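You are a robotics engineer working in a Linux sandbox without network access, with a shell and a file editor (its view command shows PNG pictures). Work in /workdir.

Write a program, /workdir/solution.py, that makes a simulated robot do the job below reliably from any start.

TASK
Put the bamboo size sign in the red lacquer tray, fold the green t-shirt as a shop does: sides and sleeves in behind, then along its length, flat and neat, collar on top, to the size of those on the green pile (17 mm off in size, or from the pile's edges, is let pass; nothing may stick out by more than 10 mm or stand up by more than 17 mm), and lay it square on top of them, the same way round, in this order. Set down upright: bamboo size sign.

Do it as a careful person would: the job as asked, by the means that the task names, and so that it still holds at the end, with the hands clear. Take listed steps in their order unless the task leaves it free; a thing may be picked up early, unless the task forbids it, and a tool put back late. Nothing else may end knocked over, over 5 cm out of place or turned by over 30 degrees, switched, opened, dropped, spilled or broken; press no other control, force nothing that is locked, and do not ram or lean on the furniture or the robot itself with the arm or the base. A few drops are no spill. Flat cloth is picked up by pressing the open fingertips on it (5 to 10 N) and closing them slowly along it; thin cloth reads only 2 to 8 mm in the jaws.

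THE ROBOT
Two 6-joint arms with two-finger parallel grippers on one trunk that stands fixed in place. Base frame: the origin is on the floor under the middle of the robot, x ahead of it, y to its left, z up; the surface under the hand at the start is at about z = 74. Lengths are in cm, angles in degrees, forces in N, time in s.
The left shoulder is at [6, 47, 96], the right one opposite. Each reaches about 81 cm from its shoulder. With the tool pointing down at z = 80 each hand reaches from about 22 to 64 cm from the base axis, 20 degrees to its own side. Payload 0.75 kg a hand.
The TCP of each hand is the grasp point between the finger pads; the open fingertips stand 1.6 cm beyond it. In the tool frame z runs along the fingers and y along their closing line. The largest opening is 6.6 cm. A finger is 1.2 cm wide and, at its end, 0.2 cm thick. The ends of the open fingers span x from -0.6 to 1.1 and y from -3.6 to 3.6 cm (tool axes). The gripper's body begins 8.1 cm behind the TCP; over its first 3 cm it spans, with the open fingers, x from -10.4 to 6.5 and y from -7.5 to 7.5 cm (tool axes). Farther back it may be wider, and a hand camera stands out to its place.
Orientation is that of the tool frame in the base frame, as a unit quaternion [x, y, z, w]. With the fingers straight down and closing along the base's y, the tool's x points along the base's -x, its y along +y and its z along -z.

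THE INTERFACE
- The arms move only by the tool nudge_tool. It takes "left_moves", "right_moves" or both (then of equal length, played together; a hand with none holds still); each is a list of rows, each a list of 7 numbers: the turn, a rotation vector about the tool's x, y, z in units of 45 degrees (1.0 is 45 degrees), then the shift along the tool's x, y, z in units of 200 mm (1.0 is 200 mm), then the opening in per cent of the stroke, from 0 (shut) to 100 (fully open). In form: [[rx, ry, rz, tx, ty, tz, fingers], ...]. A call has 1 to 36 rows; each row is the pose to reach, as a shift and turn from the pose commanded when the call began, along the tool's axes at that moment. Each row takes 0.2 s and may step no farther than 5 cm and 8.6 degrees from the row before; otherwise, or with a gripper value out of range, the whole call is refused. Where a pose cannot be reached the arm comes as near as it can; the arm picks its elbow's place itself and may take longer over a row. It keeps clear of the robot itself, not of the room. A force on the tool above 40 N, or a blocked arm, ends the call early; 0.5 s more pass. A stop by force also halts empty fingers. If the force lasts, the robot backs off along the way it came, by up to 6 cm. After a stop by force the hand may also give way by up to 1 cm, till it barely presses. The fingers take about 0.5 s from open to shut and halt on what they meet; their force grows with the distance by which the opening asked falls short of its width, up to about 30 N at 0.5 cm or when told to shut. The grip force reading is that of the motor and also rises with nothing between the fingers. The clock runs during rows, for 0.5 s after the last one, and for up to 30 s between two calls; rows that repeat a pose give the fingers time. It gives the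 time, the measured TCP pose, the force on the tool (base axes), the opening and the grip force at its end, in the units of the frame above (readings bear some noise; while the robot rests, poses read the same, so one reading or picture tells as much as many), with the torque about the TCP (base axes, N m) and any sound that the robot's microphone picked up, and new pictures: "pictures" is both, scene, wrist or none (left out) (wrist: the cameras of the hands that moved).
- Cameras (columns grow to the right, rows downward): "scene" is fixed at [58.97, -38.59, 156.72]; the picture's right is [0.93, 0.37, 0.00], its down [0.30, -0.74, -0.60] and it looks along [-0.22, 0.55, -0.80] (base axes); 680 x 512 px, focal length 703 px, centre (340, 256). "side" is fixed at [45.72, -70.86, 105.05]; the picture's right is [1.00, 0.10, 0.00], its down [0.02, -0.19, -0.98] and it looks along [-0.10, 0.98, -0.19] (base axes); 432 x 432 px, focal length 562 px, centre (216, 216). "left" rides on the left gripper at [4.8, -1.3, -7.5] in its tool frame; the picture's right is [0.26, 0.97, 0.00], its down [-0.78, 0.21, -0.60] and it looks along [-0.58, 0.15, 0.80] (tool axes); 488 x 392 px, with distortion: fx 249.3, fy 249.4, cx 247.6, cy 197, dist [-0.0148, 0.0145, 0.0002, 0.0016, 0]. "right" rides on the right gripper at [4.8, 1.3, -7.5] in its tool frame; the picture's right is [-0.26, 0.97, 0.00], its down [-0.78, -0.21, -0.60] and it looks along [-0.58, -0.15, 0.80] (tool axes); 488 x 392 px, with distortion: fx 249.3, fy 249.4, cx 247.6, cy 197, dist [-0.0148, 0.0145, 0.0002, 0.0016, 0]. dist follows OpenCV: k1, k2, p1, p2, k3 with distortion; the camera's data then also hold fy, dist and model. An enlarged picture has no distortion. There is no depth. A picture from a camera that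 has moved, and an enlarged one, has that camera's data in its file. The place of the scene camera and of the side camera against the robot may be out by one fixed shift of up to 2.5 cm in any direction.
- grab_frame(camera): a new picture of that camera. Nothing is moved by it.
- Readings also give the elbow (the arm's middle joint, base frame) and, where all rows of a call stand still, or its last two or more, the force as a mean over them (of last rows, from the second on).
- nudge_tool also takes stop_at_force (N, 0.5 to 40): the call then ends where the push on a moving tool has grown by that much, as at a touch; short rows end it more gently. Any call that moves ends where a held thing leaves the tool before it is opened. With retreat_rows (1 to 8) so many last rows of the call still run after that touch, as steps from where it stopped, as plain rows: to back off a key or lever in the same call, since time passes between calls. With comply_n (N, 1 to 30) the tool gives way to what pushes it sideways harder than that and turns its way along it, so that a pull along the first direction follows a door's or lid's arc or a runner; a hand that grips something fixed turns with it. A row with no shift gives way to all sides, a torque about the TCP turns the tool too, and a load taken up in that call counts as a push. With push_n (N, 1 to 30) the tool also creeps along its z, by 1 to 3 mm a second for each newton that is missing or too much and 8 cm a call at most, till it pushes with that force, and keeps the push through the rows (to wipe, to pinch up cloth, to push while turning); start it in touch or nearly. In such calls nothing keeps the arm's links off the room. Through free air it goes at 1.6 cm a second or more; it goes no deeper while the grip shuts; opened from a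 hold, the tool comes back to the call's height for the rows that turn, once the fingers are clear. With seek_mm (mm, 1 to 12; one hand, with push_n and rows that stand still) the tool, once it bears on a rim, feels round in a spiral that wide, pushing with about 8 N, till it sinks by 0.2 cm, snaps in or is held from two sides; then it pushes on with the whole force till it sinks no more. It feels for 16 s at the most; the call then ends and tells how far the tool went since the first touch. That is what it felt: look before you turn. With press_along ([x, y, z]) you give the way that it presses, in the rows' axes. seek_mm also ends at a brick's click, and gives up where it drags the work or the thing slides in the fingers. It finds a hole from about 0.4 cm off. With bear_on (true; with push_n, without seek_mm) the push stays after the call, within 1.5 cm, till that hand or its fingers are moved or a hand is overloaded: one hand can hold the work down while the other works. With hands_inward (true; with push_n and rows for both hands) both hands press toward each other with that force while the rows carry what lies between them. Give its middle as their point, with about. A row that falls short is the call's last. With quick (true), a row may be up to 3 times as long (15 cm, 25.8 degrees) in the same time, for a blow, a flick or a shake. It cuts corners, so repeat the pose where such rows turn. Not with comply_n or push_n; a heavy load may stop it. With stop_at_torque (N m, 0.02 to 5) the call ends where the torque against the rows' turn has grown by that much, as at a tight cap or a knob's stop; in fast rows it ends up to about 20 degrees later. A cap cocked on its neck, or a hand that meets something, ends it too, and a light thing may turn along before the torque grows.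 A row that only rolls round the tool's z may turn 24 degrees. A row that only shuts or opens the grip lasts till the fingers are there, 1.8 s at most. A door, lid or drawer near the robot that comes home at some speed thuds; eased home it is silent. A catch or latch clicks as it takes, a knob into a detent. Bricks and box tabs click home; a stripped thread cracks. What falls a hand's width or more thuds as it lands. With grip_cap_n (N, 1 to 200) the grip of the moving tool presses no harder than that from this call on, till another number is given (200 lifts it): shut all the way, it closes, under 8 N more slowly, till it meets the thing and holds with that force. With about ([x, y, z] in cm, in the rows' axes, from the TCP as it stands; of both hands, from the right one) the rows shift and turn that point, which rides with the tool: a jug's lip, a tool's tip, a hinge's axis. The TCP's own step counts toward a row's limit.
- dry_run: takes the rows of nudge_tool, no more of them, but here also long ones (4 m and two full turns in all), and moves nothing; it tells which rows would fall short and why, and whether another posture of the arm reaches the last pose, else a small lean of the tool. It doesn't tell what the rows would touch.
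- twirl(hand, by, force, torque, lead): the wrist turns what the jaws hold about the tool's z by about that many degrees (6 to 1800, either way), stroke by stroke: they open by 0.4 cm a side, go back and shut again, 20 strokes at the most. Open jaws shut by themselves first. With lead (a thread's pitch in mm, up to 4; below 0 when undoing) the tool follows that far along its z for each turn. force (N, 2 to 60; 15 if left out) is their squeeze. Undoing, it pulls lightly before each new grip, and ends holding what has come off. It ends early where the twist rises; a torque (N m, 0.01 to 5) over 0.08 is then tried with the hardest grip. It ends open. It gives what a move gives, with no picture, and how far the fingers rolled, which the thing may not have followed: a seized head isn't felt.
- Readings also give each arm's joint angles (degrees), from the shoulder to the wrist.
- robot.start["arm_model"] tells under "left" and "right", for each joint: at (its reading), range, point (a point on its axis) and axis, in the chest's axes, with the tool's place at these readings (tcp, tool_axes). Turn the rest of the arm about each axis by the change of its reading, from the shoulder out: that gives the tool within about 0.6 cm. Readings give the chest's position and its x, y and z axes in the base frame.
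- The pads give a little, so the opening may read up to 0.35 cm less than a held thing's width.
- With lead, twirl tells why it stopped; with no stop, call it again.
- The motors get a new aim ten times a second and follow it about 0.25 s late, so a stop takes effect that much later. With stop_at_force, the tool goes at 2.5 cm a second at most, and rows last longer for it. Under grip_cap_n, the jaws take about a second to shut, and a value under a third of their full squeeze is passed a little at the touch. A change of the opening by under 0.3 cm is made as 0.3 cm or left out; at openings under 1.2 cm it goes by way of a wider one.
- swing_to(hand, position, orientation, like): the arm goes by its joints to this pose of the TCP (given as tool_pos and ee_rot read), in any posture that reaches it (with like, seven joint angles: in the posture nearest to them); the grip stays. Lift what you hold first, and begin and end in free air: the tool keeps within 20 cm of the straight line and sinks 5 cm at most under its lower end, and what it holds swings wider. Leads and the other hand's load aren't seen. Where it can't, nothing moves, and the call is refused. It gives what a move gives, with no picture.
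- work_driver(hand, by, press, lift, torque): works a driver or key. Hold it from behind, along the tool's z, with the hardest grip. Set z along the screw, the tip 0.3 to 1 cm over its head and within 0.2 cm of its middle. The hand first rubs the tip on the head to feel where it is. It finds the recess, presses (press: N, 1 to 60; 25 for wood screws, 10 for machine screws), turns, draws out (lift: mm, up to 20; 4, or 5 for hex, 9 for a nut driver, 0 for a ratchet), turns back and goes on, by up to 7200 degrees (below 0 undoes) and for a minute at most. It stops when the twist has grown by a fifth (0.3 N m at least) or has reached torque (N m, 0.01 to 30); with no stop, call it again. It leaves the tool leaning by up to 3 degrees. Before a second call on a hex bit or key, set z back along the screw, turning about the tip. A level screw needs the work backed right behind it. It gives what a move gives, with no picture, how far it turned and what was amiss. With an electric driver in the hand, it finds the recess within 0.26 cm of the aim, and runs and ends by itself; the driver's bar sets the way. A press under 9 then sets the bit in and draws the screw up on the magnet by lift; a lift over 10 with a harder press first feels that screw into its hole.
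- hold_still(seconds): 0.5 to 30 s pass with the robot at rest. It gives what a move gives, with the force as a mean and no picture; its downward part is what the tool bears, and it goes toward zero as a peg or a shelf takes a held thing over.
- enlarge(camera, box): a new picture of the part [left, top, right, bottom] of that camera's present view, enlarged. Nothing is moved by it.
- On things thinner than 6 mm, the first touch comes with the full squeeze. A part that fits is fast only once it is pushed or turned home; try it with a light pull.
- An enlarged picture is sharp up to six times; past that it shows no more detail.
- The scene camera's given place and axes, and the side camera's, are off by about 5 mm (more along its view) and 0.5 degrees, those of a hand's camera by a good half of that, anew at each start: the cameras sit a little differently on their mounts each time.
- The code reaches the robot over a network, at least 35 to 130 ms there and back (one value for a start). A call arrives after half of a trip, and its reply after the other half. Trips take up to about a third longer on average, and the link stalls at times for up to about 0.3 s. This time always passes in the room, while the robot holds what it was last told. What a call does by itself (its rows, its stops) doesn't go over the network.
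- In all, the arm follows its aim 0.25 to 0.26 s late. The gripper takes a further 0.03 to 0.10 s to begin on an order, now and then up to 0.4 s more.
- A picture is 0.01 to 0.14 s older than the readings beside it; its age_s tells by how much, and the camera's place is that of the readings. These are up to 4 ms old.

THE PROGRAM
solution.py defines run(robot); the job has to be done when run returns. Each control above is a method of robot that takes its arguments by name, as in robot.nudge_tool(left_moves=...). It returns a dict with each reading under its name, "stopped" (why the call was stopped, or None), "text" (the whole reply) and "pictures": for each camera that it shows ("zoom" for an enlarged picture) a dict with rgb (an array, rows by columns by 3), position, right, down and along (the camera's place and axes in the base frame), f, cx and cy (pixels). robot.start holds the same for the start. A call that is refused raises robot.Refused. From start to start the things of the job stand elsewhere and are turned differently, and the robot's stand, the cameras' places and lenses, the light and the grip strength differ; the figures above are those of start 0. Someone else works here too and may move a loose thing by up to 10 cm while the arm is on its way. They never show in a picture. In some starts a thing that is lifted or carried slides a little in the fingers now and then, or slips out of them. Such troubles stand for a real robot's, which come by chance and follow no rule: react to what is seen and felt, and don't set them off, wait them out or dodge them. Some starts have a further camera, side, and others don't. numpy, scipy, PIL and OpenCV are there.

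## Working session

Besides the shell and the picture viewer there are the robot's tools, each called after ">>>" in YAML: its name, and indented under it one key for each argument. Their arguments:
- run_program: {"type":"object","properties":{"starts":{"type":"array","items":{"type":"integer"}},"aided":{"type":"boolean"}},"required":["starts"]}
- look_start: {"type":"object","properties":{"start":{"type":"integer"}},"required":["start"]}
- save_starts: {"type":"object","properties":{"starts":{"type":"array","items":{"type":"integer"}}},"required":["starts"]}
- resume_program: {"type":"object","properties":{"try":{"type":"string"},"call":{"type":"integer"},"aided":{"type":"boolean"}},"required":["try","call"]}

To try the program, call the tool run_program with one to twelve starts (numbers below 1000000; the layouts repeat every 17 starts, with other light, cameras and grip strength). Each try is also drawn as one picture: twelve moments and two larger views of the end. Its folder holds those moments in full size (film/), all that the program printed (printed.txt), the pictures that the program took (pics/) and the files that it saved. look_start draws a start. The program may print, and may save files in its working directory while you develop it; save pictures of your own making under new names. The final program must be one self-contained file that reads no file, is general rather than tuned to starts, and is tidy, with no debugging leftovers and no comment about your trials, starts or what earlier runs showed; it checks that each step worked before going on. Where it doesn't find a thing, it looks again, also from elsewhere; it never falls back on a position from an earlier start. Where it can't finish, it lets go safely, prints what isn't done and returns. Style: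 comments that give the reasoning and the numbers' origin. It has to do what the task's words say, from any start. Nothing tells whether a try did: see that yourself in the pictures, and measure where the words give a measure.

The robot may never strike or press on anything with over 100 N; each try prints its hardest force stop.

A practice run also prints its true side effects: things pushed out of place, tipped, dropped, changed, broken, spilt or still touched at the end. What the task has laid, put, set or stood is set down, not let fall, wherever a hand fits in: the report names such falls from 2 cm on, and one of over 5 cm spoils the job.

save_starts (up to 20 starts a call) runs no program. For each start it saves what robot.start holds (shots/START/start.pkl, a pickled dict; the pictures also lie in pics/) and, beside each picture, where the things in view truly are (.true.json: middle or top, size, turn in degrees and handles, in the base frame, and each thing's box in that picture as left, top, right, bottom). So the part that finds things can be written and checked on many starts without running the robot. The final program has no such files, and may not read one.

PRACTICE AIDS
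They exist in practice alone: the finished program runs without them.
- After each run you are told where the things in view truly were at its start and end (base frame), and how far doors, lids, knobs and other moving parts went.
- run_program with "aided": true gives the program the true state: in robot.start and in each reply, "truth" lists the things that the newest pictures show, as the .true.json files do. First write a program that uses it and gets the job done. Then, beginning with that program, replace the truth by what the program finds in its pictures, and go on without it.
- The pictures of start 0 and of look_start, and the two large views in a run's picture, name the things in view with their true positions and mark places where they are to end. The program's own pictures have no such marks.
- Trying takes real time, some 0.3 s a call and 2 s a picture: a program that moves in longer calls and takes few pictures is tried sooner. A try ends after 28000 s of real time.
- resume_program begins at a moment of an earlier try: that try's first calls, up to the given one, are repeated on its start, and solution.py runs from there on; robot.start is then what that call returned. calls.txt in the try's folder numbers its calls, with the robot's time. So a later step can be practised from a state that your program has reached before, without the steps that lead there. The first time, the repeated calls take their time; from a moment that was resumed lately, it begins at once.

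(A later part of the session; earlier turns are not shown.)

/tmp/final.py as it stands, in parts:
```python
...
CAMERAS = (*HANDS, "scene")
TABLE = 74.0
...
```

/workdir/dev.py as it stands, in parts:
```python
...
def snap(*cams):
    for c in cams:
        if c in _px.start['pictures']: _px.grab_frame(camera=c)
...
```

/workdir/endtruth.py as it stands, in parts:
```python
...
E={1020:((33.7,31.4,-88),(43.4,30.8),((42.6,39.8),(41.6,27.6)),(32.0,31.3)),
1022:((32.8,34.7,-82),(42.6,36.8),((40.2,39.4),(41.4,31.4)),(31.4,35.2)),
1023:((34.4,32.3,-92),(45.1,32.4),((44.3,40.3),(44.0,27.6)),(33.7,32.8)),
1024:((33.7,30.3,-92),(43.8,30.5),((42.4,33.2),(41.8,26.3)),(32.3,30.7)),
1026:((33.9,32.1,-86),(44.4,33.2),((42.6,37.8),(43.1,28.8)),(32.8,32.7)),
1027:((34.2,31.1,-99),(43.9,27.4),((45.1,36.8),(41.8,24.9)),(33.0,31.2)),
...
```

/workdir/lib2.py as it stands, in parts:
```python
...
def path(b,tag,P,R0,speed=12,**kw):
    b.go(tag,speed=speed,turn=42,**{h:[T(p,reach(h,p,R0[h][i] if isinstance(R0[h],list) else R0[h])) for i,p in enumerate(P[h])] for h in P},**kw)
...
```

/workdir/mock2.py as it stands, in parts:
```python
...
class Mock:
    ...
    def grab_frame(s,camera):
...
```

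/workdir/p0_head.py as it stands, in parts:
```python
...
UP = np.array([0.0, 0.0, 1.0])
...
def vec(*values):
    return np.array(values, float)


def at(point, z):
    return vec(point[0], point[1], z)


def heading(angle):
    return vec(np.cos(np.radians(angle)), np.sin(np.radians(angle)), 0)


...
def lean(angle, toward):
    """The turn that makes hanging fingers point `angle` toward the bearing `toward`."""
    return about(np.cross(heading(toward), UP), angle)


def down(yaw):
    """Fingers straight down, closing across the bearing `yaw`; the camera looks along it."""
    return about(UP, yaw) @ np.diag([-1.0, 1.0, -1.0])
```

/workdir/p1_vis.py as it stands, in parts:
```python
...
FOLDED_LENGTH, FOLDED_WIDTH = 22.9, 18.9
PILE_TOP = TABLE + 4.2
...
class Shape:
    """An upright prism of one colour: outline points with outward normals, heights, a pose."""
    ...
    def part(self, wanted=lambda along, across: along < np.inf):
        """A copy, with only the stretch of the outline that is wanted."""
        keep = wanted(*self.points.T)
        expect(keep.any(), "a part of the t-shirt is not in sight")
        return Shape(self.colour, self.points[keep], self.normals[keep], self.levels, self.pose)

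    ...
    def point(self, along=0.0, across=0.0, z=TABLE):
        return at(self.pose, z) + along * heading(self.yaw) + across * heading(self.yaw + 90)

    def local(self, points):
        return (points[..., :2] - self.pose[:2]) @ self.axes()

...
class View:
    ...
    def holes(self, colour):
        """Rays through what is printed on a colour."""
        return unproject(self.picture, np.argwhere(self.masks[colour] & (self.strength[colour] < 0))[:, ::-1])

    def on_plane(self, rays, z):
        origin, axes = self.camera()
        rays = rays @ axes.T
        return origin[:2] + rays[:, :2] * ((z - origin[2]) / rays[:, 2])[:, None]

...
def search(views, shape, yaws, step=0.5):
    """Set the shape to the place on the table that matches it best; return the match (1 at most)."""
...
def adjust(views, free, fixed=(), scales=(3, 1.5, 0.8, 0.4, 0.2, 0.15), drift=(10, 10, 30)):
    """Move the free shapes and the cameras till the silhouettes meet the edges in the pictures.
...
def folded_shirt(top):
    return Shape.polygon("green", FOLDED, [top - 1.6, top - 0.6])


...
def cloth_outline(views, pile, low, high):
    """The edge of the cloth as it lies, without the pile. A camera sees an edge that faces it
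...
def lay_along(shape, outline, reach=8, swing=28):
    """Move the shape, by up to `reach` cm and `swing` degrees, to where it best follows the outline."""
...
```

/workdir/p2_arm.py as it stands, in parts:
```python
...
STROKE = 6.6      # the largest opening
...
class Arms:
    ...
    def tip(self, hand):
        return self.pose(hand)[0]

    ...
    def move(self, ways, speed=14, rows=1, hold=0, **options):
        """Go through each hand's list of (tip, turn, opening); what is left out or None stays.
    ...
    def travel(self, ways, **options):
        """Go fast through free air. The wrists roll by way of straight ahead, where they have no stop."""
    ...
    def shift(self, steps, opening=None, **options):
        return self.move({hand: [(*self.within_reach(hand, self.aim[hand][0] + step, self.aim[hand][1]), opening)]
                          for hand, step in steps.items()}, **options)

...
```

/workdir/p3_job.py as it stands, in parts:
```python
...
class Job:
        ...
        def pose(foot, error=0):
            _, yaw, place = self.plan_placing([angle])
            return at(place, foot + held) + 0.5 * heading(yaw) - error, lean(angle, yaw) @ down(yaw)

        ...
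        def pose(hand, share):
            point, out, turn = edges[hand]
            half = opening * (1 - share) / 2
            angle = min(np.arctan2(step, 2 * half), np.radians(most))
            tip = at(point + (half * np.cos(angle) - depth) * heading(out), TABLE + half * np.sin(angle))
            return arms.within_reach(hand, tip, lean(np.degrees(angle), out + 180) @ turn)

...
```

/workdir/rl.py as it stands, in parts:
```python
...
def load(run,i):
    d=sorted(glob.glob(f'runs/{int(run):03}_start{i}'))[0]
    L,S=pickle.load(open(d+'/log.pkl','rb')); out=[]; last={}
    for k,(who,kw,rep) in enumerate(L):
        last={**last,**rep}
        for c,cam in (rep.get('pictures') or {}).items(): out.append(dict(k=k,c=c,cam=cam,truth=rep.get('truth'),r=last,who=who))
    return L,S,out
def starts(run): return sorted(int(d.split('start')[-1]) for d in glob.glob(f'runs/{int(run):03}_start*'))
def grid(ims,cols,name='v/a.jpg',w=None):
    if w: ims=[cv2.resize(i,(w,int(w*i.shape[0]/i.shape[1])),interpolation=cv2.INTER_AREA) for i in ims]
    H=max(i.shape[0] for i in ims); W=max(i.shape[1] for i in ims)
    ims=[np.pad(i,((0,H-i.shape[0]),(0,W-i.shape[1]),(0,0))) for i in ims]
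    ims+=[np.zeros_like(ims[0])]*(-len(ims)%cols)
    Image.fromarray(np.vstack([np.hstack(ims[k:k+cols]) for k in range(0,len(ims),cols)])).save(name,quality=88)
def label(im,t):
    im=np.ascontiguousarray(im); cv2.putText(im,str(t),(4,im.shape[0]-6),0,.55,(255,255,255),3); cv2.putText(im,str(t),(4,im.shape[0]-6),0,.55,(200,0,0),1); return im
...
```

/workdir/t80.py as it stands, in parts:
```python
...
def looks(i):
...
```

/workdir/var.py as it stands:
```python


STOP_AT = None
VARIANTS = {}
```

View /workdir/v/a.jpg

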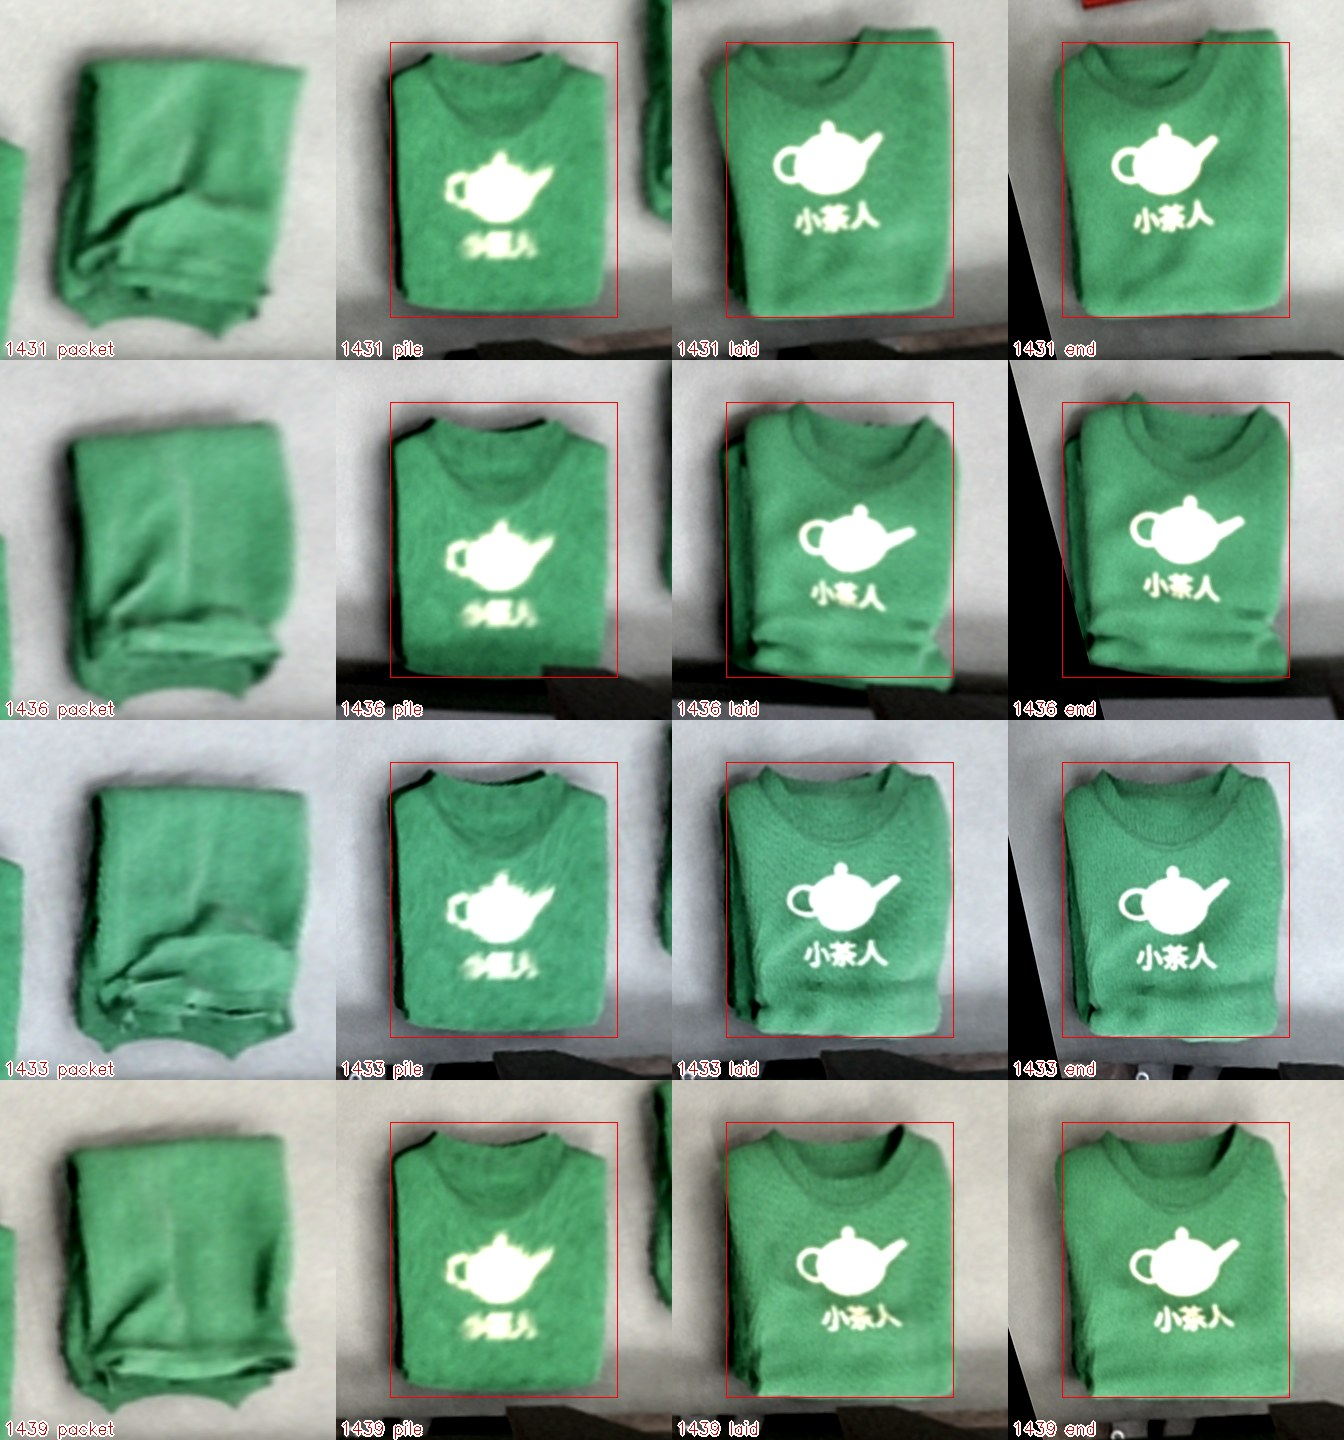

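```bash
cd /workdir && cat > t81.py <<'EOF'
import pickle,glob
for f in sorted(glob.glob('runs/0[12]*/log.pkl'))[::-1]:
    if not 19<=int(f[5:8])<=30: continue
    try: L,S=pickle.load(open(f,'rb'))
    except Exception: continue
    for who,kw,rep in L[::-1][:4]:
        t=[t for t in rep.get('truth') or [] if t['name']=='green t-shirt']
        if t and t[0]['centre'][2]>78.5:
            t=t[0]; print(f[5:-8],t['centre'][2],t['top_z'],[c[2] for c in t['own_corners']],t['lies_open']); break
EOF
timeout 100 python3 t81.py | sort -k2,3 | head -70
cat > probe36.py <<'EOF'


def shirt_truth(robot, what):
    for t in robot.grab_frame(camera='scene')['truth']:
        if t['name'] == 'green t-shirt': print(what, {k: t[k] for k in ('centre', 'top_z', 'corners', 'neck')})

def run(robot):
    job = Job(robot); arms = job.arms
    pile = job.pile[0]; pile.pose = vec(29.8, 31.9, 0)
    arms.travel({"right": [(vec(27, 3, 84), lean(55, 80) @ down(80), STROKE)]}, hold=2)
    shirt_truth(robot, 'before'); snap('right')
    for place, force, slide in (((-4.5, -5), 3, 5), ((-4.5, 4.5), 3, 5)):
        touch = pile.point(*place, PILE_TOP + 3)
        arms.travel({"left": [(touch + 9 * UP, lean(20, pile.yaw) @ down(pile.yaw), 4.5)]})
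        arms.move({"left": [(touch + 1.5 * UP,)]})
        arms.shift({"left": at(touch - arms.tip("left"), -2.5)}, rows=3, hold=5, push_n=force)
        if slide: arms.shift({"left": -slide * heading(pile.yaw)}, rows=6, hold=1, push_n=1)
        arms.shift({"left": vec(0.7, 0, 12)}, speed=8, hold=5)
        shirt_truth(robot, (place, force, slide)); snap('right', 'left')
EOF
cat p0_head.py p1_vis.py p2_arm.py p3_job.py probe36.py dev.py var.py > solution.py; grep -n "def lean" -A6 p0_head.py; grep -n "def down" -A6 p0_head.py
```

```text
022_start720 78.9 81.0 [78.1, 78.9, 78.8, 79.3] 0.31
023_start720 79.1 81.4 [78.3, 79.0, 79.0, 79.0] 0.29
022_start729 79.2 81.2 [78.3, 79.0, 79.5, 79.5] 0.28
025_start619 79.2 81.2 [77.9, 78.9, 78.6, 79.4] 0.3
021_start624 79.2 81.3 [78.3, 78.7, 79.1, 79.7] 0.3
023_start818 79.2 81.3 [78.3, 78.7, 79.1, 79.5] 0.3
023_start823 79.2 81.3 [78.7, 78.9, 79.0, 79.3] 0.3
023_start821 79.2 81.6 [78.4, 78.6, 79.0, 79.5] 0.28
022_start727 79.3 81.1 [79.0, 78.8, 79.2, 80.0] 0.26
024_start918 79.3 81.1 [79.2, 78.7, 79.2, 80.0] 0.27
021_start625 79.3 81.2 [78.7, 78.9, 79.2, 79.5] 0.28
024_start720 79.3 81.2 [78.8, 78.7, 79.6, 79.8] 0.28
025_start517 79.3 81.2 [78.4, 78.8, 79.3, 79.7] 0.28
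025_start717 79.3 81.2 [78.6, 78.6, 78.9, 79.6] 0.29
021_start614 79.3 81.3 [78.4, 78.6, 79.1, 79.8] 0.29
022_start715 79.3 81.3 [78.4, 78.6, 79.1, 79.5] 0.28
023_start827 79.3 81.3 [78.6, 78.7, 79.2, 79.6] 0.27
025_start724 79.3 81.3 [79.3, 78.6, 79.6, 79.6] 0.27
025_start823 79.3 81.3 [79.5, 79.1, 79.1, 79.8] 0.27
021_start612 79.3 81.4 [79.1, 78.8, 79.3, 79.6] 0.29
022_start714 79.3 81.4 [79.1, 79.3, 79.0, 80.1] 0.29
022_start726 79.3 81.4 [79.5, 78.8, 79.0, 79.6] 0.26
023_start830 79.3 81.4 [78.7, 78.8, 79.1, 79.5] 0.27
025_start211 79.3 81.4 [78.7, 78.6, 79.2, 79.5] 0.28
019_start408 79.3 81.5 [78.9, 78.7, 79.2, 79.6] 0.29
019_start416 79.3 81.5 [78.7, 78.6, 79.2, 79.6] 0.26
019_start420 79.3 81.5 [78.4, 78.7, 79.1, 79.6] 0.28
021_start627 79.3 81.5 [78.3, 79.3, 79.2, 79.6] 0.28
022_start722 79.3 81.5 [78.6, 79.2, 79.1, 79.9] 0.29
024_start920 79.3 81.5 [78.4, 78.6, 79.1, 80.3] 0.29
025_start722 79.3 81.5 [78.9, 78.7, 79.1, 79.3] 0.29
025_start922 79.3 81.5 [78.6, 79.0, 79.1, 79.7] 0.28
021_start616 79.3 81.6 [78.5, 78.8, 79.2, 80.0] 0.28
023_start724 79.3 81.6 [79.1, 78.8, 79.1, 79.4] 0.28
023_start832 79.3 81.7 [79.1, 79.0, 79.2, 79.3] 0.28
025_start411 79.3 81.7 [78.6, 78.8, 79.0, 80.2] 0.31
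025_start819 79.3 81.7 [78.3, 79.1, 78.7, 79.8] 0.28
022_start718 79.3 81.8 [79.3, 79.1, 79.6, 80.0] 0.29
023_start722 79.3 81.8 [79.4, 78.7, 79.1, 79.7] 0.27
023_start819 79.3 81.9 [79.4, 79.0, 79.6, 79.5] 0.27
021_start619 79.4 81.2 [79.2, 78.8, 79.3, 80.2] 0.28
024_start928 79.4 81.2 [78.7, 78.8, 79.2, 79.5] 0.27
022_start723 79.4 81.3 [78.6, 78.9, 79.6, 79.4] 0.26
022_start730 79.4 81.3 [79.2, 79.1, 79.6, 79.8] 0.28
025_start926 79.4 81.3 [79.1, 78.6, 79.2, 79.8] 0.27
021_start626 79.4 81.4 [79.0, 79.4, 79.2, 79.6] 0.27
024_start922 79.4 81.4 [79.1, 78.8, 79.2, 79.9] 0.26
019_start410 79.4 81.5 [78.8, 79.4, 79.2, 80.5] 0.28
021_start617 79.4 81.5 [78.9, 79.3, 79.1, 79.9] 0.27
021_start628 79.4 81.5 [78.8, 79.3, 79.3, 79.6] 0.27
024_start722 79.4 81.5 [78.7, 79.0, 79.1, 80.6] 0.26
024_start926 79.4 81.5 [78.7, 79.0, 79.5, 79.9] 0.26
024_start932 79.4 81.5 [79.2, 79.2, 79.4, 79.6] 0.26
024_start934 79.4 81.5 [78.6, 79.2, 79.2, 80.1] 0.26
021_start620 79.4 81.6 [78.7, 78.7, 79.1, 79.7] 0.27
025_start925 79.4 81.6 [79.2, 79.0, 79.2, 80.2] 0.27
019_start409 79.4 81.7 [78.7, 78.6, 79.4, 79.8] 0.29
019_start412 79.4 81.7 [79.2, 79.6, 79.1, 79.7] 0.27
024_start930 79.4 81.7 [78.9, 78.6, 79.1, 79.9] 0.26
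024_start925 79.4 81.8 [78.7, 78.7, 79.4, 80.3] 0.27
023_start816 79.4 81.9 [78.3, 79.0, 79.6, 80.1] 0.26
019_start423 79.5 81.5 [78.8, 79.5, 80.1, 80.8] 0.26
021_start622 79.5 81.5 [79.2, 79.0, 79.7, 79.9] 0.25
019_start418 79.5 81.6 [78.3, 78.6, 79.1, 80.4] 0.27
019_start422 79.5 81.6 [79.2, 79.8, 79.2, 80.8] 0.27
019_start411 79.5 81.7 [78.6, 80.4, 79.7, 81.0] 0.27
019_start413 79.5 82.0 [79.2, 79.0, 79.1, 79.7] 0.27
019_start424 79.6 81.5 [78.6, 79.2, 79.9, 80.5] 0.3
71:def lean(angle, toward):
72-    """The turn that makes hanging fingers point `angle` toward the bearing `toward`."""
73-    return about(np.cross(heading(toward), UP), angle)
74-
75-
76-def down(yaw):
77-    """Fingers straight down, closing across the bearing `yaw`; the camera looks along it."""
76:def down(yaw):
77-    """Fingers straight down, closing across the bearing `yaw`; the camera looks along it."""
78-    return about(UP, yaw) @ np.diag([-1.0, 1.0, -1.0])
79-
80-
```

>>> resume_program:
  try: "036_start1436"
  call: 143
  aided: true

```text
start 1436: the program ran to its end; ended at 220 s after 14 calls; force stops 0; side effects: ts tee is still touched; picture: runs/038_start1436/film.png
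truly, at the start (base frame, cm): bamboo size sign middle [28.7, 32.2, 80.9], turned -86.0 degrees; red lacquer tray top [55.6, 29.4, 74.5], turned -85.0 degrees; green t-shirt middle [41.5, -6.7, 74.2], its own corners (two of the hem, then the upper outer ends) [[18.7, 10.4, 74.2], [18.0, -22.9, 74.2], [52.5, -32.2, 74.3], [53.5, 18.3, 74.3]], the middle of its top edge [61.8, -7.1, 74.2], 100% lying open; folded green t-shirt middle [29.1, 32.6, 77.1], turned -90.0 degrees; folded green t-shirt middle [30.1, 31.7, 75.0], turned -92.0 degrees; lacquer tray middle [55.6, 29.4, 74.6], turned -85.0 degrees; tea towel middle [32.4, 58.1, 75.4], its own corners [[35.0, 56.5, 74.1], [40.5, 52.7, 74.1], [27.6, 50.9, 74.1], [21.9, 67.8, 74.7]], 37% lying open
truly, at the end (base frame, cm): bamboo size sign middle [55.6, 29.7, 77.2], turned -83.0 degrees; red lacquer tray top [55.7, 29.4, 74.5], turned -85.0 degrees; green t-shirt middle [27.1, 31.1, 79.4], its own corners (two of the hem, then the upper outer ends) [[37.3, 32.6, 78.5], [36.3, 26.6, 78.6], [30.3, 37.5, 79.0], [32.5, 24.1, 80.2]], the middle of its top edge [38.1, 29.1, 78.3], 25% lying open; folded green t-shirt middle [29.8, 31.9, 77.1], turned -90.0 degrees; folded green t-shirt middle [31.0, 31.9, 75.0], turned -90.0 degrees; tea towel middle [32.4, 58.1, 75.4], its own corners [[35.0, 56.5, 74.1], [40.5, 52.7, 74.1], [27.6, 50.9, 74.1], [21.9, 67.8, 74.7]], 37% lying open; lacquer tray middle [55.7, 29.4, 74.6], turned -85.0 degrees
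before {'centre': [28.6, 31.4, 79.6], 'top_z': 82.0, 'corners': [[19.8, 38.9, 79.9], [18.6, 23.4, 80.3], [41.4, 24.5, 78.6], [40.9, 39.0, 78.2]], 'neck': [40.5, 29.8, 78.3]}
((-4.5, -5), 3, 5) {'centre': [27.5, 30.9, 79.5], 'top_z': 82.3, 'corners': [[20.1, 39.8, 79.1], [17.7, 23.8, 80.1], [38.5, 22.2, 79.3], [40.3, 37.4, 79.2]], 'neck': [38.5, 27.5, 78.3]}
((-4.5, 4.5), 3, 5) {'centre': [27.1, 31.1, 79.4], 'top_z': 82.3, 'corners': [[18.5, 39.9, 79.0], [17.7, 23.8, 80.1], [36.2, 21.5, 79.2], [38.6, 38.9, 80.2]], 'neck': [38.1, 29.1, 78.3]}
```

```bash
cd /workdir && cp old/final_036.py solution.py; cut -c1-200 runs/038_start1436/log.txt; python3 - <<'EOF'
from rl import *
F=sorted(glob.glob('runs/038_start1436/pics/*.png')); print(F)
grid([label(np.array(Image.open(f).convert('RGB')),os.path.basename(f)) for f in F if 'scene' not in f][-6:],3)
EOF
```

```text
{}
[1] travel t=200.1 | r [27.2, 2.2, 84.3] F=[-2, -5, 4] w=6.6 g=0
[3] travel t=202.1 | l [26.0, 27.4, 90.8] F=[1, 0, 3] w=4.5 g=0
[4]  t=203.2 | l [26.2, 27.2, 83.2] F=[0, -1, 2] w=4.5 g=0
[5] shift t=205.4 | l [25.6, 26.9, 80.0] F=[0, 0, 3] w=4.5 g=0
[6] shift t=207.2 | l [21.8, 26.9, 79.8] F=[12, -5, -1] w=4.47 g=0
   TEXT ["left hand out of reach, approached as far as the arm can: row 6 (row 6: the arm would meet the robot's body; short by 0.3 cm and 0.0 degrees)"]
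[7] shift t=210.3 | l [21.4, 27.3, 91.2] F=[0, 0, -4] w=4.5 g=0
[9] travel t=211.3 | l [24.6, 36.0, 90.0] F=[2, -3, 2] w=4.5 g=0
[10]  t=212.5 | l [24.6, 36.4, 82.6] F=[1, -1, 3] w=4.5 g=0
[11] shift t=214.7 | l [25.4, 36.4, 79.8] F=[0, -1, 4] w=4.5 g=0
[12] shift t=216.4 | l [21.8, 36.2, 79.8] F=[17, -1, -1] w=4.5 g=0
   TEXT ["left hand out of reach, approached as far as the arm can: row 6 (row 6: the arm would meet the robot's body; short by 0.7 cm and 0.0 degrees)"]
[13] shift t=219.6 | l [21.5, 36.9, 90.7] F=[-1, -1, -4] w=4.5 g=0
['runs/038_start1436/pics/173_scene.png', 'runs/038_start1436/pics/175_scene.png', 'runs/038_start1436/pics/181_scene.png', 'runs/038_start1436/pics/187_scene.png']Traceback (most recent call last):
  File "<stdin>", line 3, in <module>
  File "/workdir/rl.py", line 15, in grid
    H=max(i.shape[0] for i in ims); W=max(i.shape[1] for i in ims)
ValueError: max() iterable argument is empty
```

View /workdir/v/a.jpg

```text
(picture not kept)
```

```bash
cd /workdir && for d in runs/02[1-9]_start* runs/03[01]_start*; do s=${d##*start}; if [ $((s%17)) = 8 ] && [ -f $d/log.txt ]; then echo "=== $d"; sed -n '/== fetch_pile/,/== square_up\|== check_pile/p' $d/log.txt | grep -A100 "# pile" | grep "# pile\|TEXT\|let_go\|lay_on_pile.reach\|lay_on_pile.shift" | cut -c1-230; fi; done 2>/dev/null | tail -60; echo; grep -l "meet the robot" runs/02[4-9]_start*/log.txt runs/03[01]_start*/log.txt 2>/dev/null | wc -l; python3 - <<'EOF'
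from endtruth import E
import numpy as np
for l in range(17):
    o=[]
    for i,(p,n,h,m) in E.items():
        if i%17==l:
            a=np.radians(p[2]+90); R=np.array([[np.cos(a),np.sin(a)],[-np.sin(a),np.cos(a)]])
            nn=R@(np.array(n)-p[:2]); mm=R@(np.array(m)-p[:2]); o.append(f'{i}: n({nn[0]:.1f},{nn[1]:.1f}) m({mm[0]:.1f},{mm[1]:.1f})')
    print(l,' | '.join(o))
EOF
```

```text
[155] attempt.lay_on_pile.shift t=176.6 | l [22.4, 28.4, 80.6] F=[1, 0, 2] w=1.97 g=0 | r [22.7, 15.4, 80.4] F=[-3, -10, 1] w=1.97 g=0
[156] attempt.lay_on_pile.shift t=178.1 | l [22.2, 28.7, 86.8] F=[0, 0, -4] w=1.97 g=0 | r [22.5, 15.3, 85.4] F=[0, 0, -3] w=1.97 g=0
=== runs/022_start722
  # pile [0.68, 0.44, 1.0] [29.66, 32.97, -0.53] [30.8, 32.54, -2.01]
  # pile [0.72, 0.49, 0.99] [31.01, 23.12, 1.02] [32.11, 22.6, 2.04]
[146] attempt.lay_on_pile.let_go t=171.0 | l [22.7, 29.3, 80.0] F=[-1, 1, 1] w=3.0 g=0 | r [22.9, 15.4, 81.0] F=[2, 3, 0] w=3.05 g=0
[148] lay_on_pile.let_go.shift t=172.0 | l [20.4, 29.2, 80.4] F=[4, -2, -4] w=3.0 g=0 | r [20.4, 15.2, 81.7] F=[4, 13, -2] w=3.05 g=0
   TEXT ["left hand out of reach, approached as far as the arm can: row 2 (row 2: the arm would meet the robot's body; short by 0.5 cm and 0.0 degrees)"]
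[149] lay_on_pile.let_go.shift t=173.2 | l [20.4, 29.4, 87.0] F=[-1, -1, -4] w=3.0 g=0 | r [20.5, 15.0, 88.1] F=[0, 2, -5] w=3.05 g=0
[152] attempt.lay_on_pile.reach t=174.4 | l [22.4, 29.2, 84.6] F=[1, -1, 2] w=3.0 g=0 | r [22.4, 15.1, 85.2] F=[2, 8, 0] w=3.05 g=0
[153] attempt.lay_on_pile.shift t=176.5 | l [22.6, 29.2, 80.7] F=[2, 0, 3] w=2.02 g=0 | r [22.8, 16.0, 80.6] F=[-2, -11, 2] w=1.97 g=0
[154] attempt.lay_on_pile.shift t=178.1 | l [22.6, 29.6, 86.9] F=[0, 0, -4] w=2.02 g=0 | r [22.6, 15.8, 85.6] F=[0, 0, -4] w=1.97 g=0
=== runs/023_start722
  # pile [0.68, 0.47, 0.99] [29.67, 33.02, -0.47] [30.81, 32.59, -1.86]
  # pile [0.72, 0.48, 1.0] [31.0, 22.55, 1.63] [32.19, 22.09, 2.82]
[147] attempt.lay_on_pile.let_go t=162.8 | l [22.7, 28.7, 79.9] F=[-3, 2, 0] w=3.0 g=0 | r [22.9, 15.2, 81.2] F=[-1, -1, 1] w=3.0 g=0
[149] lay_on_pile.let_go.shift t=163.8 | l [20.4, 28.6, 80.3] F=[3, -3, -3] w=3.0 g=0 | r [20.5, 15.0, 81.8] F=[4, 12, -2] w=3.0 g=0
   TEXT ["left hand out of reach, approached as far as the arm can: row 2 (row 2: the arm would meet the robot's body; short by 0.4 cm and 0.0 degrees)"]
[150] lay_on_pile.let_go.shift t=165.0 | l [20.5, 28.7, 87.0] F=[0, -1, -4] w=3.0 g=0 | r [20.4, 14.6, 88.5] F=[-1, 0, -3] w=3.0 g=0
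[153] attempt.lay_on_pile.reach t=166.1 | l [22.5, 28.6, 84.7] F=[0, -1, 3] w=3.0 g=0 | r [21.9, 14.7, 85.4] F=[1, 7, 1] w=3.0 g=0
[154] attempt.lay_on_pile.shift t=168.2 | l [22.6, 28.5, 80.8] F=[1, 0, 3] w=2.05 g=0 | r [22.3, 15.5, 80.7] F=[-3, -9, 1] w=1.97 g=0
[155] attempt.lay_on_pile.shift t=169.8 | l [22.5, 29.0, 87.1] F=[0, 0, -4] w=2.05 g=0 | r [22.1, 15.5, 85.9] F=[0, 0, -4] w=1.97 g=0
=== runs/024_start722
  # pile [0.68, 0.46, 0.91] [29.8, 33.04, -0.53] [30.85, 32.59, -1.95]
  # pile [0.72, 0.49, 0.91] [31.02, 22.63, 1.66] [32.07, 22.18, 2.51]
[187] attempt.lay_on_pile.let_go t=206.5 | l [23.4, 28.7, 80.0] F=[-4, 1, 2] w=2.97 g=0 | r [23.4, 14.9, 79.8] F=[-1, -2, 0] w=3.0 g=0
[189] lay_on_pile.let_go.shift t=207.5 | l [20.7, 28.7, 80.5] F=[4, -2, -3] w=2.97 g=0 | r [20.8, 14.8, 80.8] F=[5, 12, -4] w=3.0 g=0
[190] lay_on_pile.let_go.shift t=208.7 | l [20.8, 28.8, 87.1] F=[0, 0, -4] w=2.97 g=0 | r [21.1, 14.9, 87.0] F=[-1, 0, -4] w=3.0 g=0
[193] attempt.lay_on_pile.reach t=210.1 | l [22.8, 28.1, 84.0] F=[0, -1, 3] w=2.97 g=0 | r [22.3, 15.0, 83.4] F=[0, 2, 2] w=3.0 g=0
[194] attempt.lay_on_pile.shift t=212.2 | l [22.9, 27.9, 80.2] F=[2, -1, 4] w=1.97 g=0 | r [22.7, 15.6, 78.7] F=[-2, -8, 5] w=2.0 g=0
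[195] attempt.lay_on_pile.shift t=213.8 | l [22.6, 28.2, 86.3] F=[-1, 0, -4] w=1.97 g=0 | r [22.7, 15.4, 83.1] F=[0, 0, -3] w=2.0 g=0
=== runs/024_start926
  # pile [0.67, 0.38, 0.92] [29.55, 32.88, 0.61] [30.1, 32.22, -1.42]
  # pile [0.72, 0.55, 0.91] [31.1, 22.02, 3.68] [31.83, 21.81, 4.34]
[147] attempt.lay_on_pile.let_go t=170.8 | l [22.9, 28.3, 80.0] F=[-2, 1, 1] w=3.04 g=0 | r [23.8, 14.2, 80.5] F=[1, 2, 0] w=2.99 g=0
[149] lay_on_pile.let_go.shift t=171.8 | l [20.5, 28.0, 80.4] F=[5, -3, -4] w=3.04 g=0 | r [21.0, 14.1, 81.3] F=[4, 12, -2] w=2.99 g=0
   TEXT ["left hand out of reach, approached as far as the arm can: row 2 (row 2: the arm would meet the robot's body; short by 0.5 cm and 0.0 degrees)"]
[150] lay_on_pile.let_go.shift t=172.9 | l [20.4, 28.2, 87.1] F=[-1, 0, -4] w=3.04 g=0 | r [21.4, 13.8, 88.0] F=[1, 1, -3] w=2.99 g=0
[153] attempt.lay_on_pile.reach t=174.0 | l [22.2, 28.1, 84.5] F=[0, -2, 3] w=3.04 g=0 | r [23.4, 14.2, 85.7] F=[1, 3, 2] w=2.99 g=0
[154] attempt.lay_on_pile.shift t=176.2 | l [22.4, 28.0, 80.6] F=[2, -1, 2] w=2.03 g=0 | r [23.6, 14.9, 80.4] F=[-3, -11, 2] w=2.0 g=0
[155] attempt.lay_on_pile.shift t=177.7 | l [22.4, 28.2, 86.8] F=[-1, 0, -5] w=2.03 g=0 | r [23.5, 14.7, 85.6] F=[0, 2, -4] w=2.0 g=0
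=== runs/025_start722
  # pile [0.68, 0.45, 0.95] [29.8, 33.04, -0.57] [30.91, 32.61, -2.09]
  # pile [0.71, 0.44, 0.93] [30.62, 23.69, 1.78] [31.67, 23.21, 2.58]
[156] attempt.lay_on_pile.let_go t=184.4 | l [22.6, 29.6, 80.1] F=[-4, 1, 2] w=2.97 g=0 | r [23.0, 15.4, 80.0] F=[-1, -2, 0] w=3.0 g=0
[158] lay_on_pile.let_go.shift t=185.4 | l [20.3, 29.7, 80.5] F=[4, -2, -3] w=2.97 g=0 | r [20.5, 14.8, 80.5] F=[4, 12, -2] w=3.0 g=0
   TEXT ["left hand out of reach, approached as far as the arm can: row 2 (row 2: the arm would meet the robot's body; short by 0.5 cm and 0.0 degrees)"]
[159] lay_on_pile.let_go.shift t=186.6 | l [20.4, 29.8, 87.2] F=[-1, 1, -4] w=2.97 g=0 | r [20.6, 15.0, 87.0] F=[0, 0, -4] w=3.0 g=0
[162] attempt.lay_on_pile.reach t=187.7 | l [22.4, 29.3, 84.6] F=[1, -1, 2] w=2.97 g=0 | r [22.2, 15.9, 85.7] F=[1, 6, 0] w=3.0 g=0
[163] attempt.lay_on_pile.shift t=189.8 | l [22.5, 29.1, 80.7] F=[0, 0, 3] w=1.97 g=0 | r [22.7, 16.7, 80.6] F=[-4, -10, 2] w=1.97 g=0
[164] attempt.lay_on_pile.shift t=191.4 | l [22.3, 29.3, 87.0] F=[-1, -1, -5] w=1.97 g=0 | r [22.5, 16.6, 85.7] F=[0, 0, -2] w=1.97 g=0
=== runs/025_start926
  # pile [0.7, 0.39, 1.0] [29.62, 32.93, 0.69] [30.14, 32.32, -1.7]
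  # pile [0.7, 0.58, 1.0] [30.82, 22.21, 2.91] [31.56, 22.0, 2.68]
[148] attempt.lay_on_pile.let_go t=176.8 | l [22.9, 26.9, 80.2] F=[-3, 1, 2] w=3.04 g=0 | r [23.1, 13.5, 79.9] F=[1, 1, 0] w=2.99 g=0
[150] lay_on_pile.let_go.shift t=177.8 | l [20.4, 26.8, 80.5] F=[4, -3, -3] w=3.04 g=0 | r [20.4, 13.5, 80.7] F=[4, 10, -3] w=2.99 g=0
[151] lay_on_pile.let_go.shift t=179.0 | l [20.3, 26.9, 86.9] F=[0, 0, -3] w=3.04 g=0 | r [20.5, 13.5, 87.1] F=[0, 1, -3] w=2.99 g=0
[154] attempt.lay_on_pile.reach t=180.2 | l [22.9, 25.8, 83.5] F=[-1, 0, 3] w=3.04 g=0 | r [22.5, 12.9, 83.7] F=[0, 1, 2] w=2.99 g=0
[155] attempt.lay_on_pile.shift t=182.4 | l [23.2, 25.5, 79.7] F=[0, -1, 3] w=1.98 g=0 | r [22.8, 13.4, 78.4] F=[-4, -10, 6] w=1.98 g=0
[156] attempt.lay_on_pile.shift t=184.0 | l [23.0, 25.9, 85.8] F=[0, 0, -4] w=1.98 g=0 | r [22.6, 13.4, 83.0] F=[0, 1, -3] w=1.98 g=0

2
0 1020: n(9.7,-0.9) m(-1.7,-0.0) | 1122: n(9.8,0.9) m(-1.4,0.2) | 1224: n(9.5,0.8) m(-1.7,-0.1) | 1326: n(9.1,-0.1) m(-2.5,0.1) | 1428: n(8.8,1.1) m(-2.4,0.4)
1 1021: n(9.5,1.1) m(-1.7,0.7) | 1327: n(10.1,-1.1) m(-1.9,-0.3) | 1429: n(10.1,-0.5) m(-1.7,0.2)
2 1022: n(10.0,0.7) m(-1.3,0.7) | 1226: n(10.2,1.1) m(-1.1,0.6) | 1328: n(11.0,-1.0) m(-0.8,-0.2) | 1430: n(10.3,0.1) m(-1.8,0.8)
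3 1023: n(10.7,0.5) m(-0.7,0.5) | 1125: n(10.1,0.5) m(-1.5,0.1) | 1227: n(10.7,1.0) m(-0.9,0.3) | 1329: n(9.5,0.3) m(-1.6,0.1) | 1431: n(11.8,1.4) m(-0.2,-0.2)
4 1024: n(10.1,0.6) m(-1.4,0.4) | 1330: n(9.1,-0.5) m(-1.9,0.1) | 1432: n(10.9,-0.1) m(-1.1,-0.0) | 1534: n(9.8,0.7) m(-1.6,0.0)
5 1025: n(9.2,-1.7) m(-2.1,-0.7) | 1229: n(10.0,-0.5) m(-1.2,-0.4) | 1331: n(8.8,1.1) m(-2.3,0.6) | 1433: n(10.0,0.7) m(-1.3,-0.2)
6 1026: n(10.6,0.4) m(-1.1,0.7) | 1128: n(10.5,-0.2) m(-0.9,0.1) | 1332: n(10.2,0.6) m(-1.0,0.9) | 1434: n(10.2,0.7) m(-2.0,0.5)
7 1027: n(10.2,-2.1) m(-1.2,-0.1) | 1129: n(9.2,1.3) m(-1.8,-0.1) | 1231: n(9.2,-0.3) m(-1.7,0.0) | 1333: n(10.1,0.6) m(-1.7,0.0) | 1435: n(10.3,-0.2) m(-1.1,0.2)
8 1028: n(10.9,-0.3) m(-0.8,-0.4) | 1130: n(10.6,-0.9) m(-0.7,0.1) | 1232: n(10.0,0.4) m(-0.9,0.4) | 1334: n(11.1,-0.2) m(-0.9,-0.2) | 1436: n(10.7,-2.1) m(-1.2,-0.5)
9 1029: n(9.2,-0.7) m(-2.0,0.4) | 1131: n(9.7,0.2) m(-1.8,-0.6) | 1335: n(9.9,-0.8) m(-1.4,0.5) | 1437: n(9.5,0.3) m(-1.9,-0.1)
10 1030: n(10.1,-0.6) m(-1.5,-0.3) | 1234: n(9.7,-0.7) m(-1.1,0.3) | 1336: n(9.3,-1.6) m(-1.8,-0.2) | 1438: n(9.9,-0.8) m(-1.6,-0.1)
11 1031: n(10.2,0.4) m(-1.7,-0.1) | 1337: n(10.5,0.9) m(-1.3,0.3) | 1439: n(10.1,0.1) m(-1.4,0.0)
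12 1032: n(10.4,-0.7) m(-1.5,-0.3) | 1134: n(9.5,-2.5) m(-2.2,-0.4) | 1236: n(10.2,-0.7) m(-1.5,-0.3) | 1338: n(9.6,-0.9) m(-1.7,0.1) | 1440: n(10.1,-0.4) m(-1.6,0.2)
13 1033: n(10.5,-0.4) m(-1.5,-0.3) | 1237: n(8.8,-0.1) m(-2.9,0.0) | 1339: n(9.3,-0.9) m(-2.3,-0.5) | 1441: n(9.3,-1.1) m(-2.4,-0.3)
14 1034: n(9.6,-0.9) m(-1.3,-0.5) | 1238: n(9.4,0.9) m(-1.7,0.1) | 1340: n(9.6,1.0) m(-1.7,0.6)
15 1035: n(9.1,-0.2) m(-1.5,-0.1) | 1341: n(9.4,-1.1) m(-1.7,-0.3) | 1443: n(10.1,0.3) m(-1.4,0.1)
16 1036: n(9.8,0.3) m(-2.0,-0.4) | 1240: n(9.1,1.7) m(-2.3,-0.2) | 1342: n(9.8,0.3) m(-1.4,-0.1) | 1444: n(9.8,0.8) m(-1.8,0.1)
```

```bash
cd /workdir && cat > t82.py <<'EOF'
import glob,re,numpy as np
R=[]
for f in sorted(glob.glob('runs/0[23]*/log.txt')):
    r=int(f[5:8])
    if r<24: continue
    t=open(f).read()
    if '# aside' not in t or '== lay_on_pile' not in t: continue
    pre=t.split('== lay_on_pile')[0]
    p=[l for l in pre.split('\n') if l.startswith('  # pile')]
    if not p: continue
    a=[eval(x) for x in re.findall(r'\[[^\]]*\]',p[-1])]
    pk=[l for l in t.split('\n') if l.startswith('  # packet')][-1]; pk=[eval(x) for x in re.findall(r'\[[^\]]*\]',pk)]
    s=float(re.search(r'# aside (\S+)',t).group(1))
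    R.append((r,int(f.split('start')[1].split('/')[0]),*a[1],pk[0][2]-180,pk[4][1],s))
R=np.array(R); np.set_printoptions(suppress=True,linewidth=150)
print(len(R)); print(np.corrcoef(R[:,2:].T)[-1].round(2), R[:,2:].std(0).round(2), R[:,2:].mean(0).round(2))
print(R[np.argsort(R[:,4])][np.r_[0:7,-7:0]].round(1))
EOF
python3 t82.py
cat > t83.py <<'EOF'
import sys
from t80 import *
import t80
for i in starts(t80.run):
    F,mk=looks(i); n=[int(os.path.basename(f)[:3]) for f in F]
    k=max(j for j in range(1,len(n)) if n[j]-n[j-1]>=28)
    def three(f):
        m=int(os.path.basename(f)[:3]); d=os.path.dirname(f)
        return [mk(f'{d}/{m+j:03}_{c}.png',c) for j,c in enumerate(CAMERAS)]
    V=three(F[k-1])
    pl=[folded_shirt(PILE_TOP),folded_shirt(PILE_TOP-2.1)]; pl[0].pose=vec(E[i][0][0]-1,23,0); lay_along(pl[0],cloth_outline(V,[],TABLE+1,PILE_TOP-.6),reach=6,swing=12); pl[1].pose=pl[0].pose+(1,-.4,0)
    packet=cloth_outline(V[:2],pl,TABLE+.6,TABLE+2).part(lambda x,y:y<10.5)
    adjust(V,pl,[packet],(1.5,.8,.4,.2),drift=(1.5,1.5,6)); pile=pl[0]
    view=mk(F[k])
    along, across = pile.local(cloth_outline([view], [], PILE_TOP + 1, PILE_TOP + 1.8).points).T
    sides = across[(abs(along - 6.5) < 3.5) & (abs(across) < FOLDED_WIDTH)]
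    printed = pile.local(view.on_plane(view.holes("green"), PILE_TOP + 2.6)); printed = printed[(abs(printed) < FOLDED_WIDTH / 2).all(1)]
    print(i,pile.pose.round(1),pl[1].pose.round(1),'aside',round(np.percentile(sides,(7,93)).mean()+printed[:,1].mean()-.9,1),'print along',printed[:,0].mean().round(1),'true neck',Shape('green',np.zeros((1,2)),0,[0],vec(*E[i][0])+(0,0,90)).local(vec(*E[i][1])).round(1))
EOF
(python3 t83.py 36 > /tmp/a36 2>&1 &  python3 t83.py 32 > /tmp/a32 2>&1; wait); sleep 3; cat /tmp/a32 /tmp/a36
```

```text
23
[ 0.11 -0.28 -0.23  0.    0.18  1.  ] [1.98 0.82 3.97 2.49 0.33 0.96] [33.13 21.95 -2.7  -0.25  0.23  0.08]
[[ 25.  925.   32.   20.7  -8.    0.3   0.4  -0.5]
 [ 25.  211.   31.4  20.7  -7.8  -0.8  -0.6   1.2]
 [ 25.  517.   32.   21.5  -7.5   2.7   0.1   0.7]
 [ 25.  619.   32.1  21.   -7.4  -1.    0.7   0.9]
 [ 24.  925.   32.1  20.8  -7.2  -0.5   0.4   0.3]
 [ 25.  823.   31.9  23.1  -6.3   3.5   0.1   0.4]
 [ 25.  717.   32.9  21.8  -5.5  -5.    0.4  -0.9]
 [ 24.  930.   38.3  22.5   1.2   0.4   0.6  -0.7]
 [ 24.  722.   31.   22.6   1.7   2.6  -0.2  -0.8]
 [ 25.  722.   30.6  23.7   1.8   3.    0.3  -1.6]
 [ 25.  926.   30.8  22.2   2.9   1.3  -0.2   0.2]
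 [ 24.  928.   36.3  21.8   3.   -2.    0.3   0.1]
 [ 25.  724.   36.4  22.3   3.2   2.5   0.1   0.5]
 [ 24.  926.   31.1  22.    3.7   1.9  -0.   -0.8]]
1328 [31.9 22.1 -0. ] [33.4 21.6  0. ] aside -3.0 print along -0.6 true neck [11. -1.]
1329 [33.  22.  -5.2] [34.2 21.5 -5.6] aside 0.2 print along -1.8 true neck [9.5 0.3]
1331 [33.  21.6 -0.5] [34.4 21.1  0.5] aside 0.7 print along -1.5 true neck [8.8 1.1]
1334 [30.1 22.3  2.9] [31.  21.8  3.8] aside -1.9 print along -0.1 true neck [11.1 -0.2]
1336 [35.9 23.8  0.8] [37.6 23.2  2.2] aside -1.5 print along -1.4 true neck [ 9.3 -1.6]
1340 [32.1 21.7 -2. ] [33.4 21.  -0.1] aside 1.2 print along -1.7 true neck [9.6 1. ]
1342 [37.1 22.4 -3.6] [38.3 21.8 -3.9] aside 0.4 print along -1.3 true neck [9.8 0.3]
1428 [33.6 22.   0.5] [34.7 22.2 -1. ] aside 0.6 print along -2.3 true neck [8.8 1.1]
1432 [32.8 22.3 -3.9] [34.1 21.7 -2.8] aside -0.4 print along -0.5 true neck [10.9 -0.1]
1434 [33.5 21.6 -0.6] [34.9 21.2 -1.6] aside 0.5 print along -0.9 true neck [10.2  0.7]
1441 [33.2 22.4  1. ] [34.3 21.9  0.9] aside -0.7 print along -1.6 true neck [ 9.3 -1.1]
1443 [33.2 21.4 -4.3] [34.5 20.7 -4.1] aside 0.9 print along -1.2 true neck [10.1  0.3]
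1429 [32.6 22.9 -0.3] [33.7 22.5 -0.1] aside -0.0 print along -1.1 true neck [10.1 -0.5]
1430 [33.3 21.8  0.7] [34.4 22.6 -1. ] aside 1.0 print along -0.6 true neck [10.3  0.1]
1431 [33.  21.9 -6. ] [34.3 21.4 -5.5] aside 1.7 print along 0.6 true neck [11.8  1.4]
1433 [32.8 21.6 -1.9] [34.2 21.  -0.9] aside 0.2 print along -0.8 true neck [10.   0.7]
1435 [32.  22.2 -6.4] [33.3 21.3 -6.3] aside 0.6 print along -1.3 true neck [10.3 -0.2]
1436 [29.9 22.6  2.1] [30.8 22.1  2.4] aside -0.9 print along -0.2 true neck [10.7 -2.1]
1437 [32.7 22.5 -0.5] [33.8 21.9 -0.5] aside -1.4 print along -1.7 true neck [9.5 0.3]
1438 [36.8 23.1  0.5] [38.3 22.6  1. ] aside -1.3 print along -1.3 true neck [ 9.9 -0.8]
1439 [32.4 22.1 -0.8] [33.5 21.7 -1.2] aside -0.6 print along -1.1 true neck [10.1  0.1]
1440 [37.7 23.3  0.8] [38.9 22.7  0.2] aside -0.1 print along -1.2 true neck [10.1 -0.4]
1444 [36.4 21.3 -4.1] [37.8 20.5 -4.9] aside 0.7 print along -1.3 true neck [9.8 0.8]
1534 [33.  21.5 -4.4] [34.1 20.9 -4.7] aside 0.3 print along -1.0 true neck [9.8 0.7]
```

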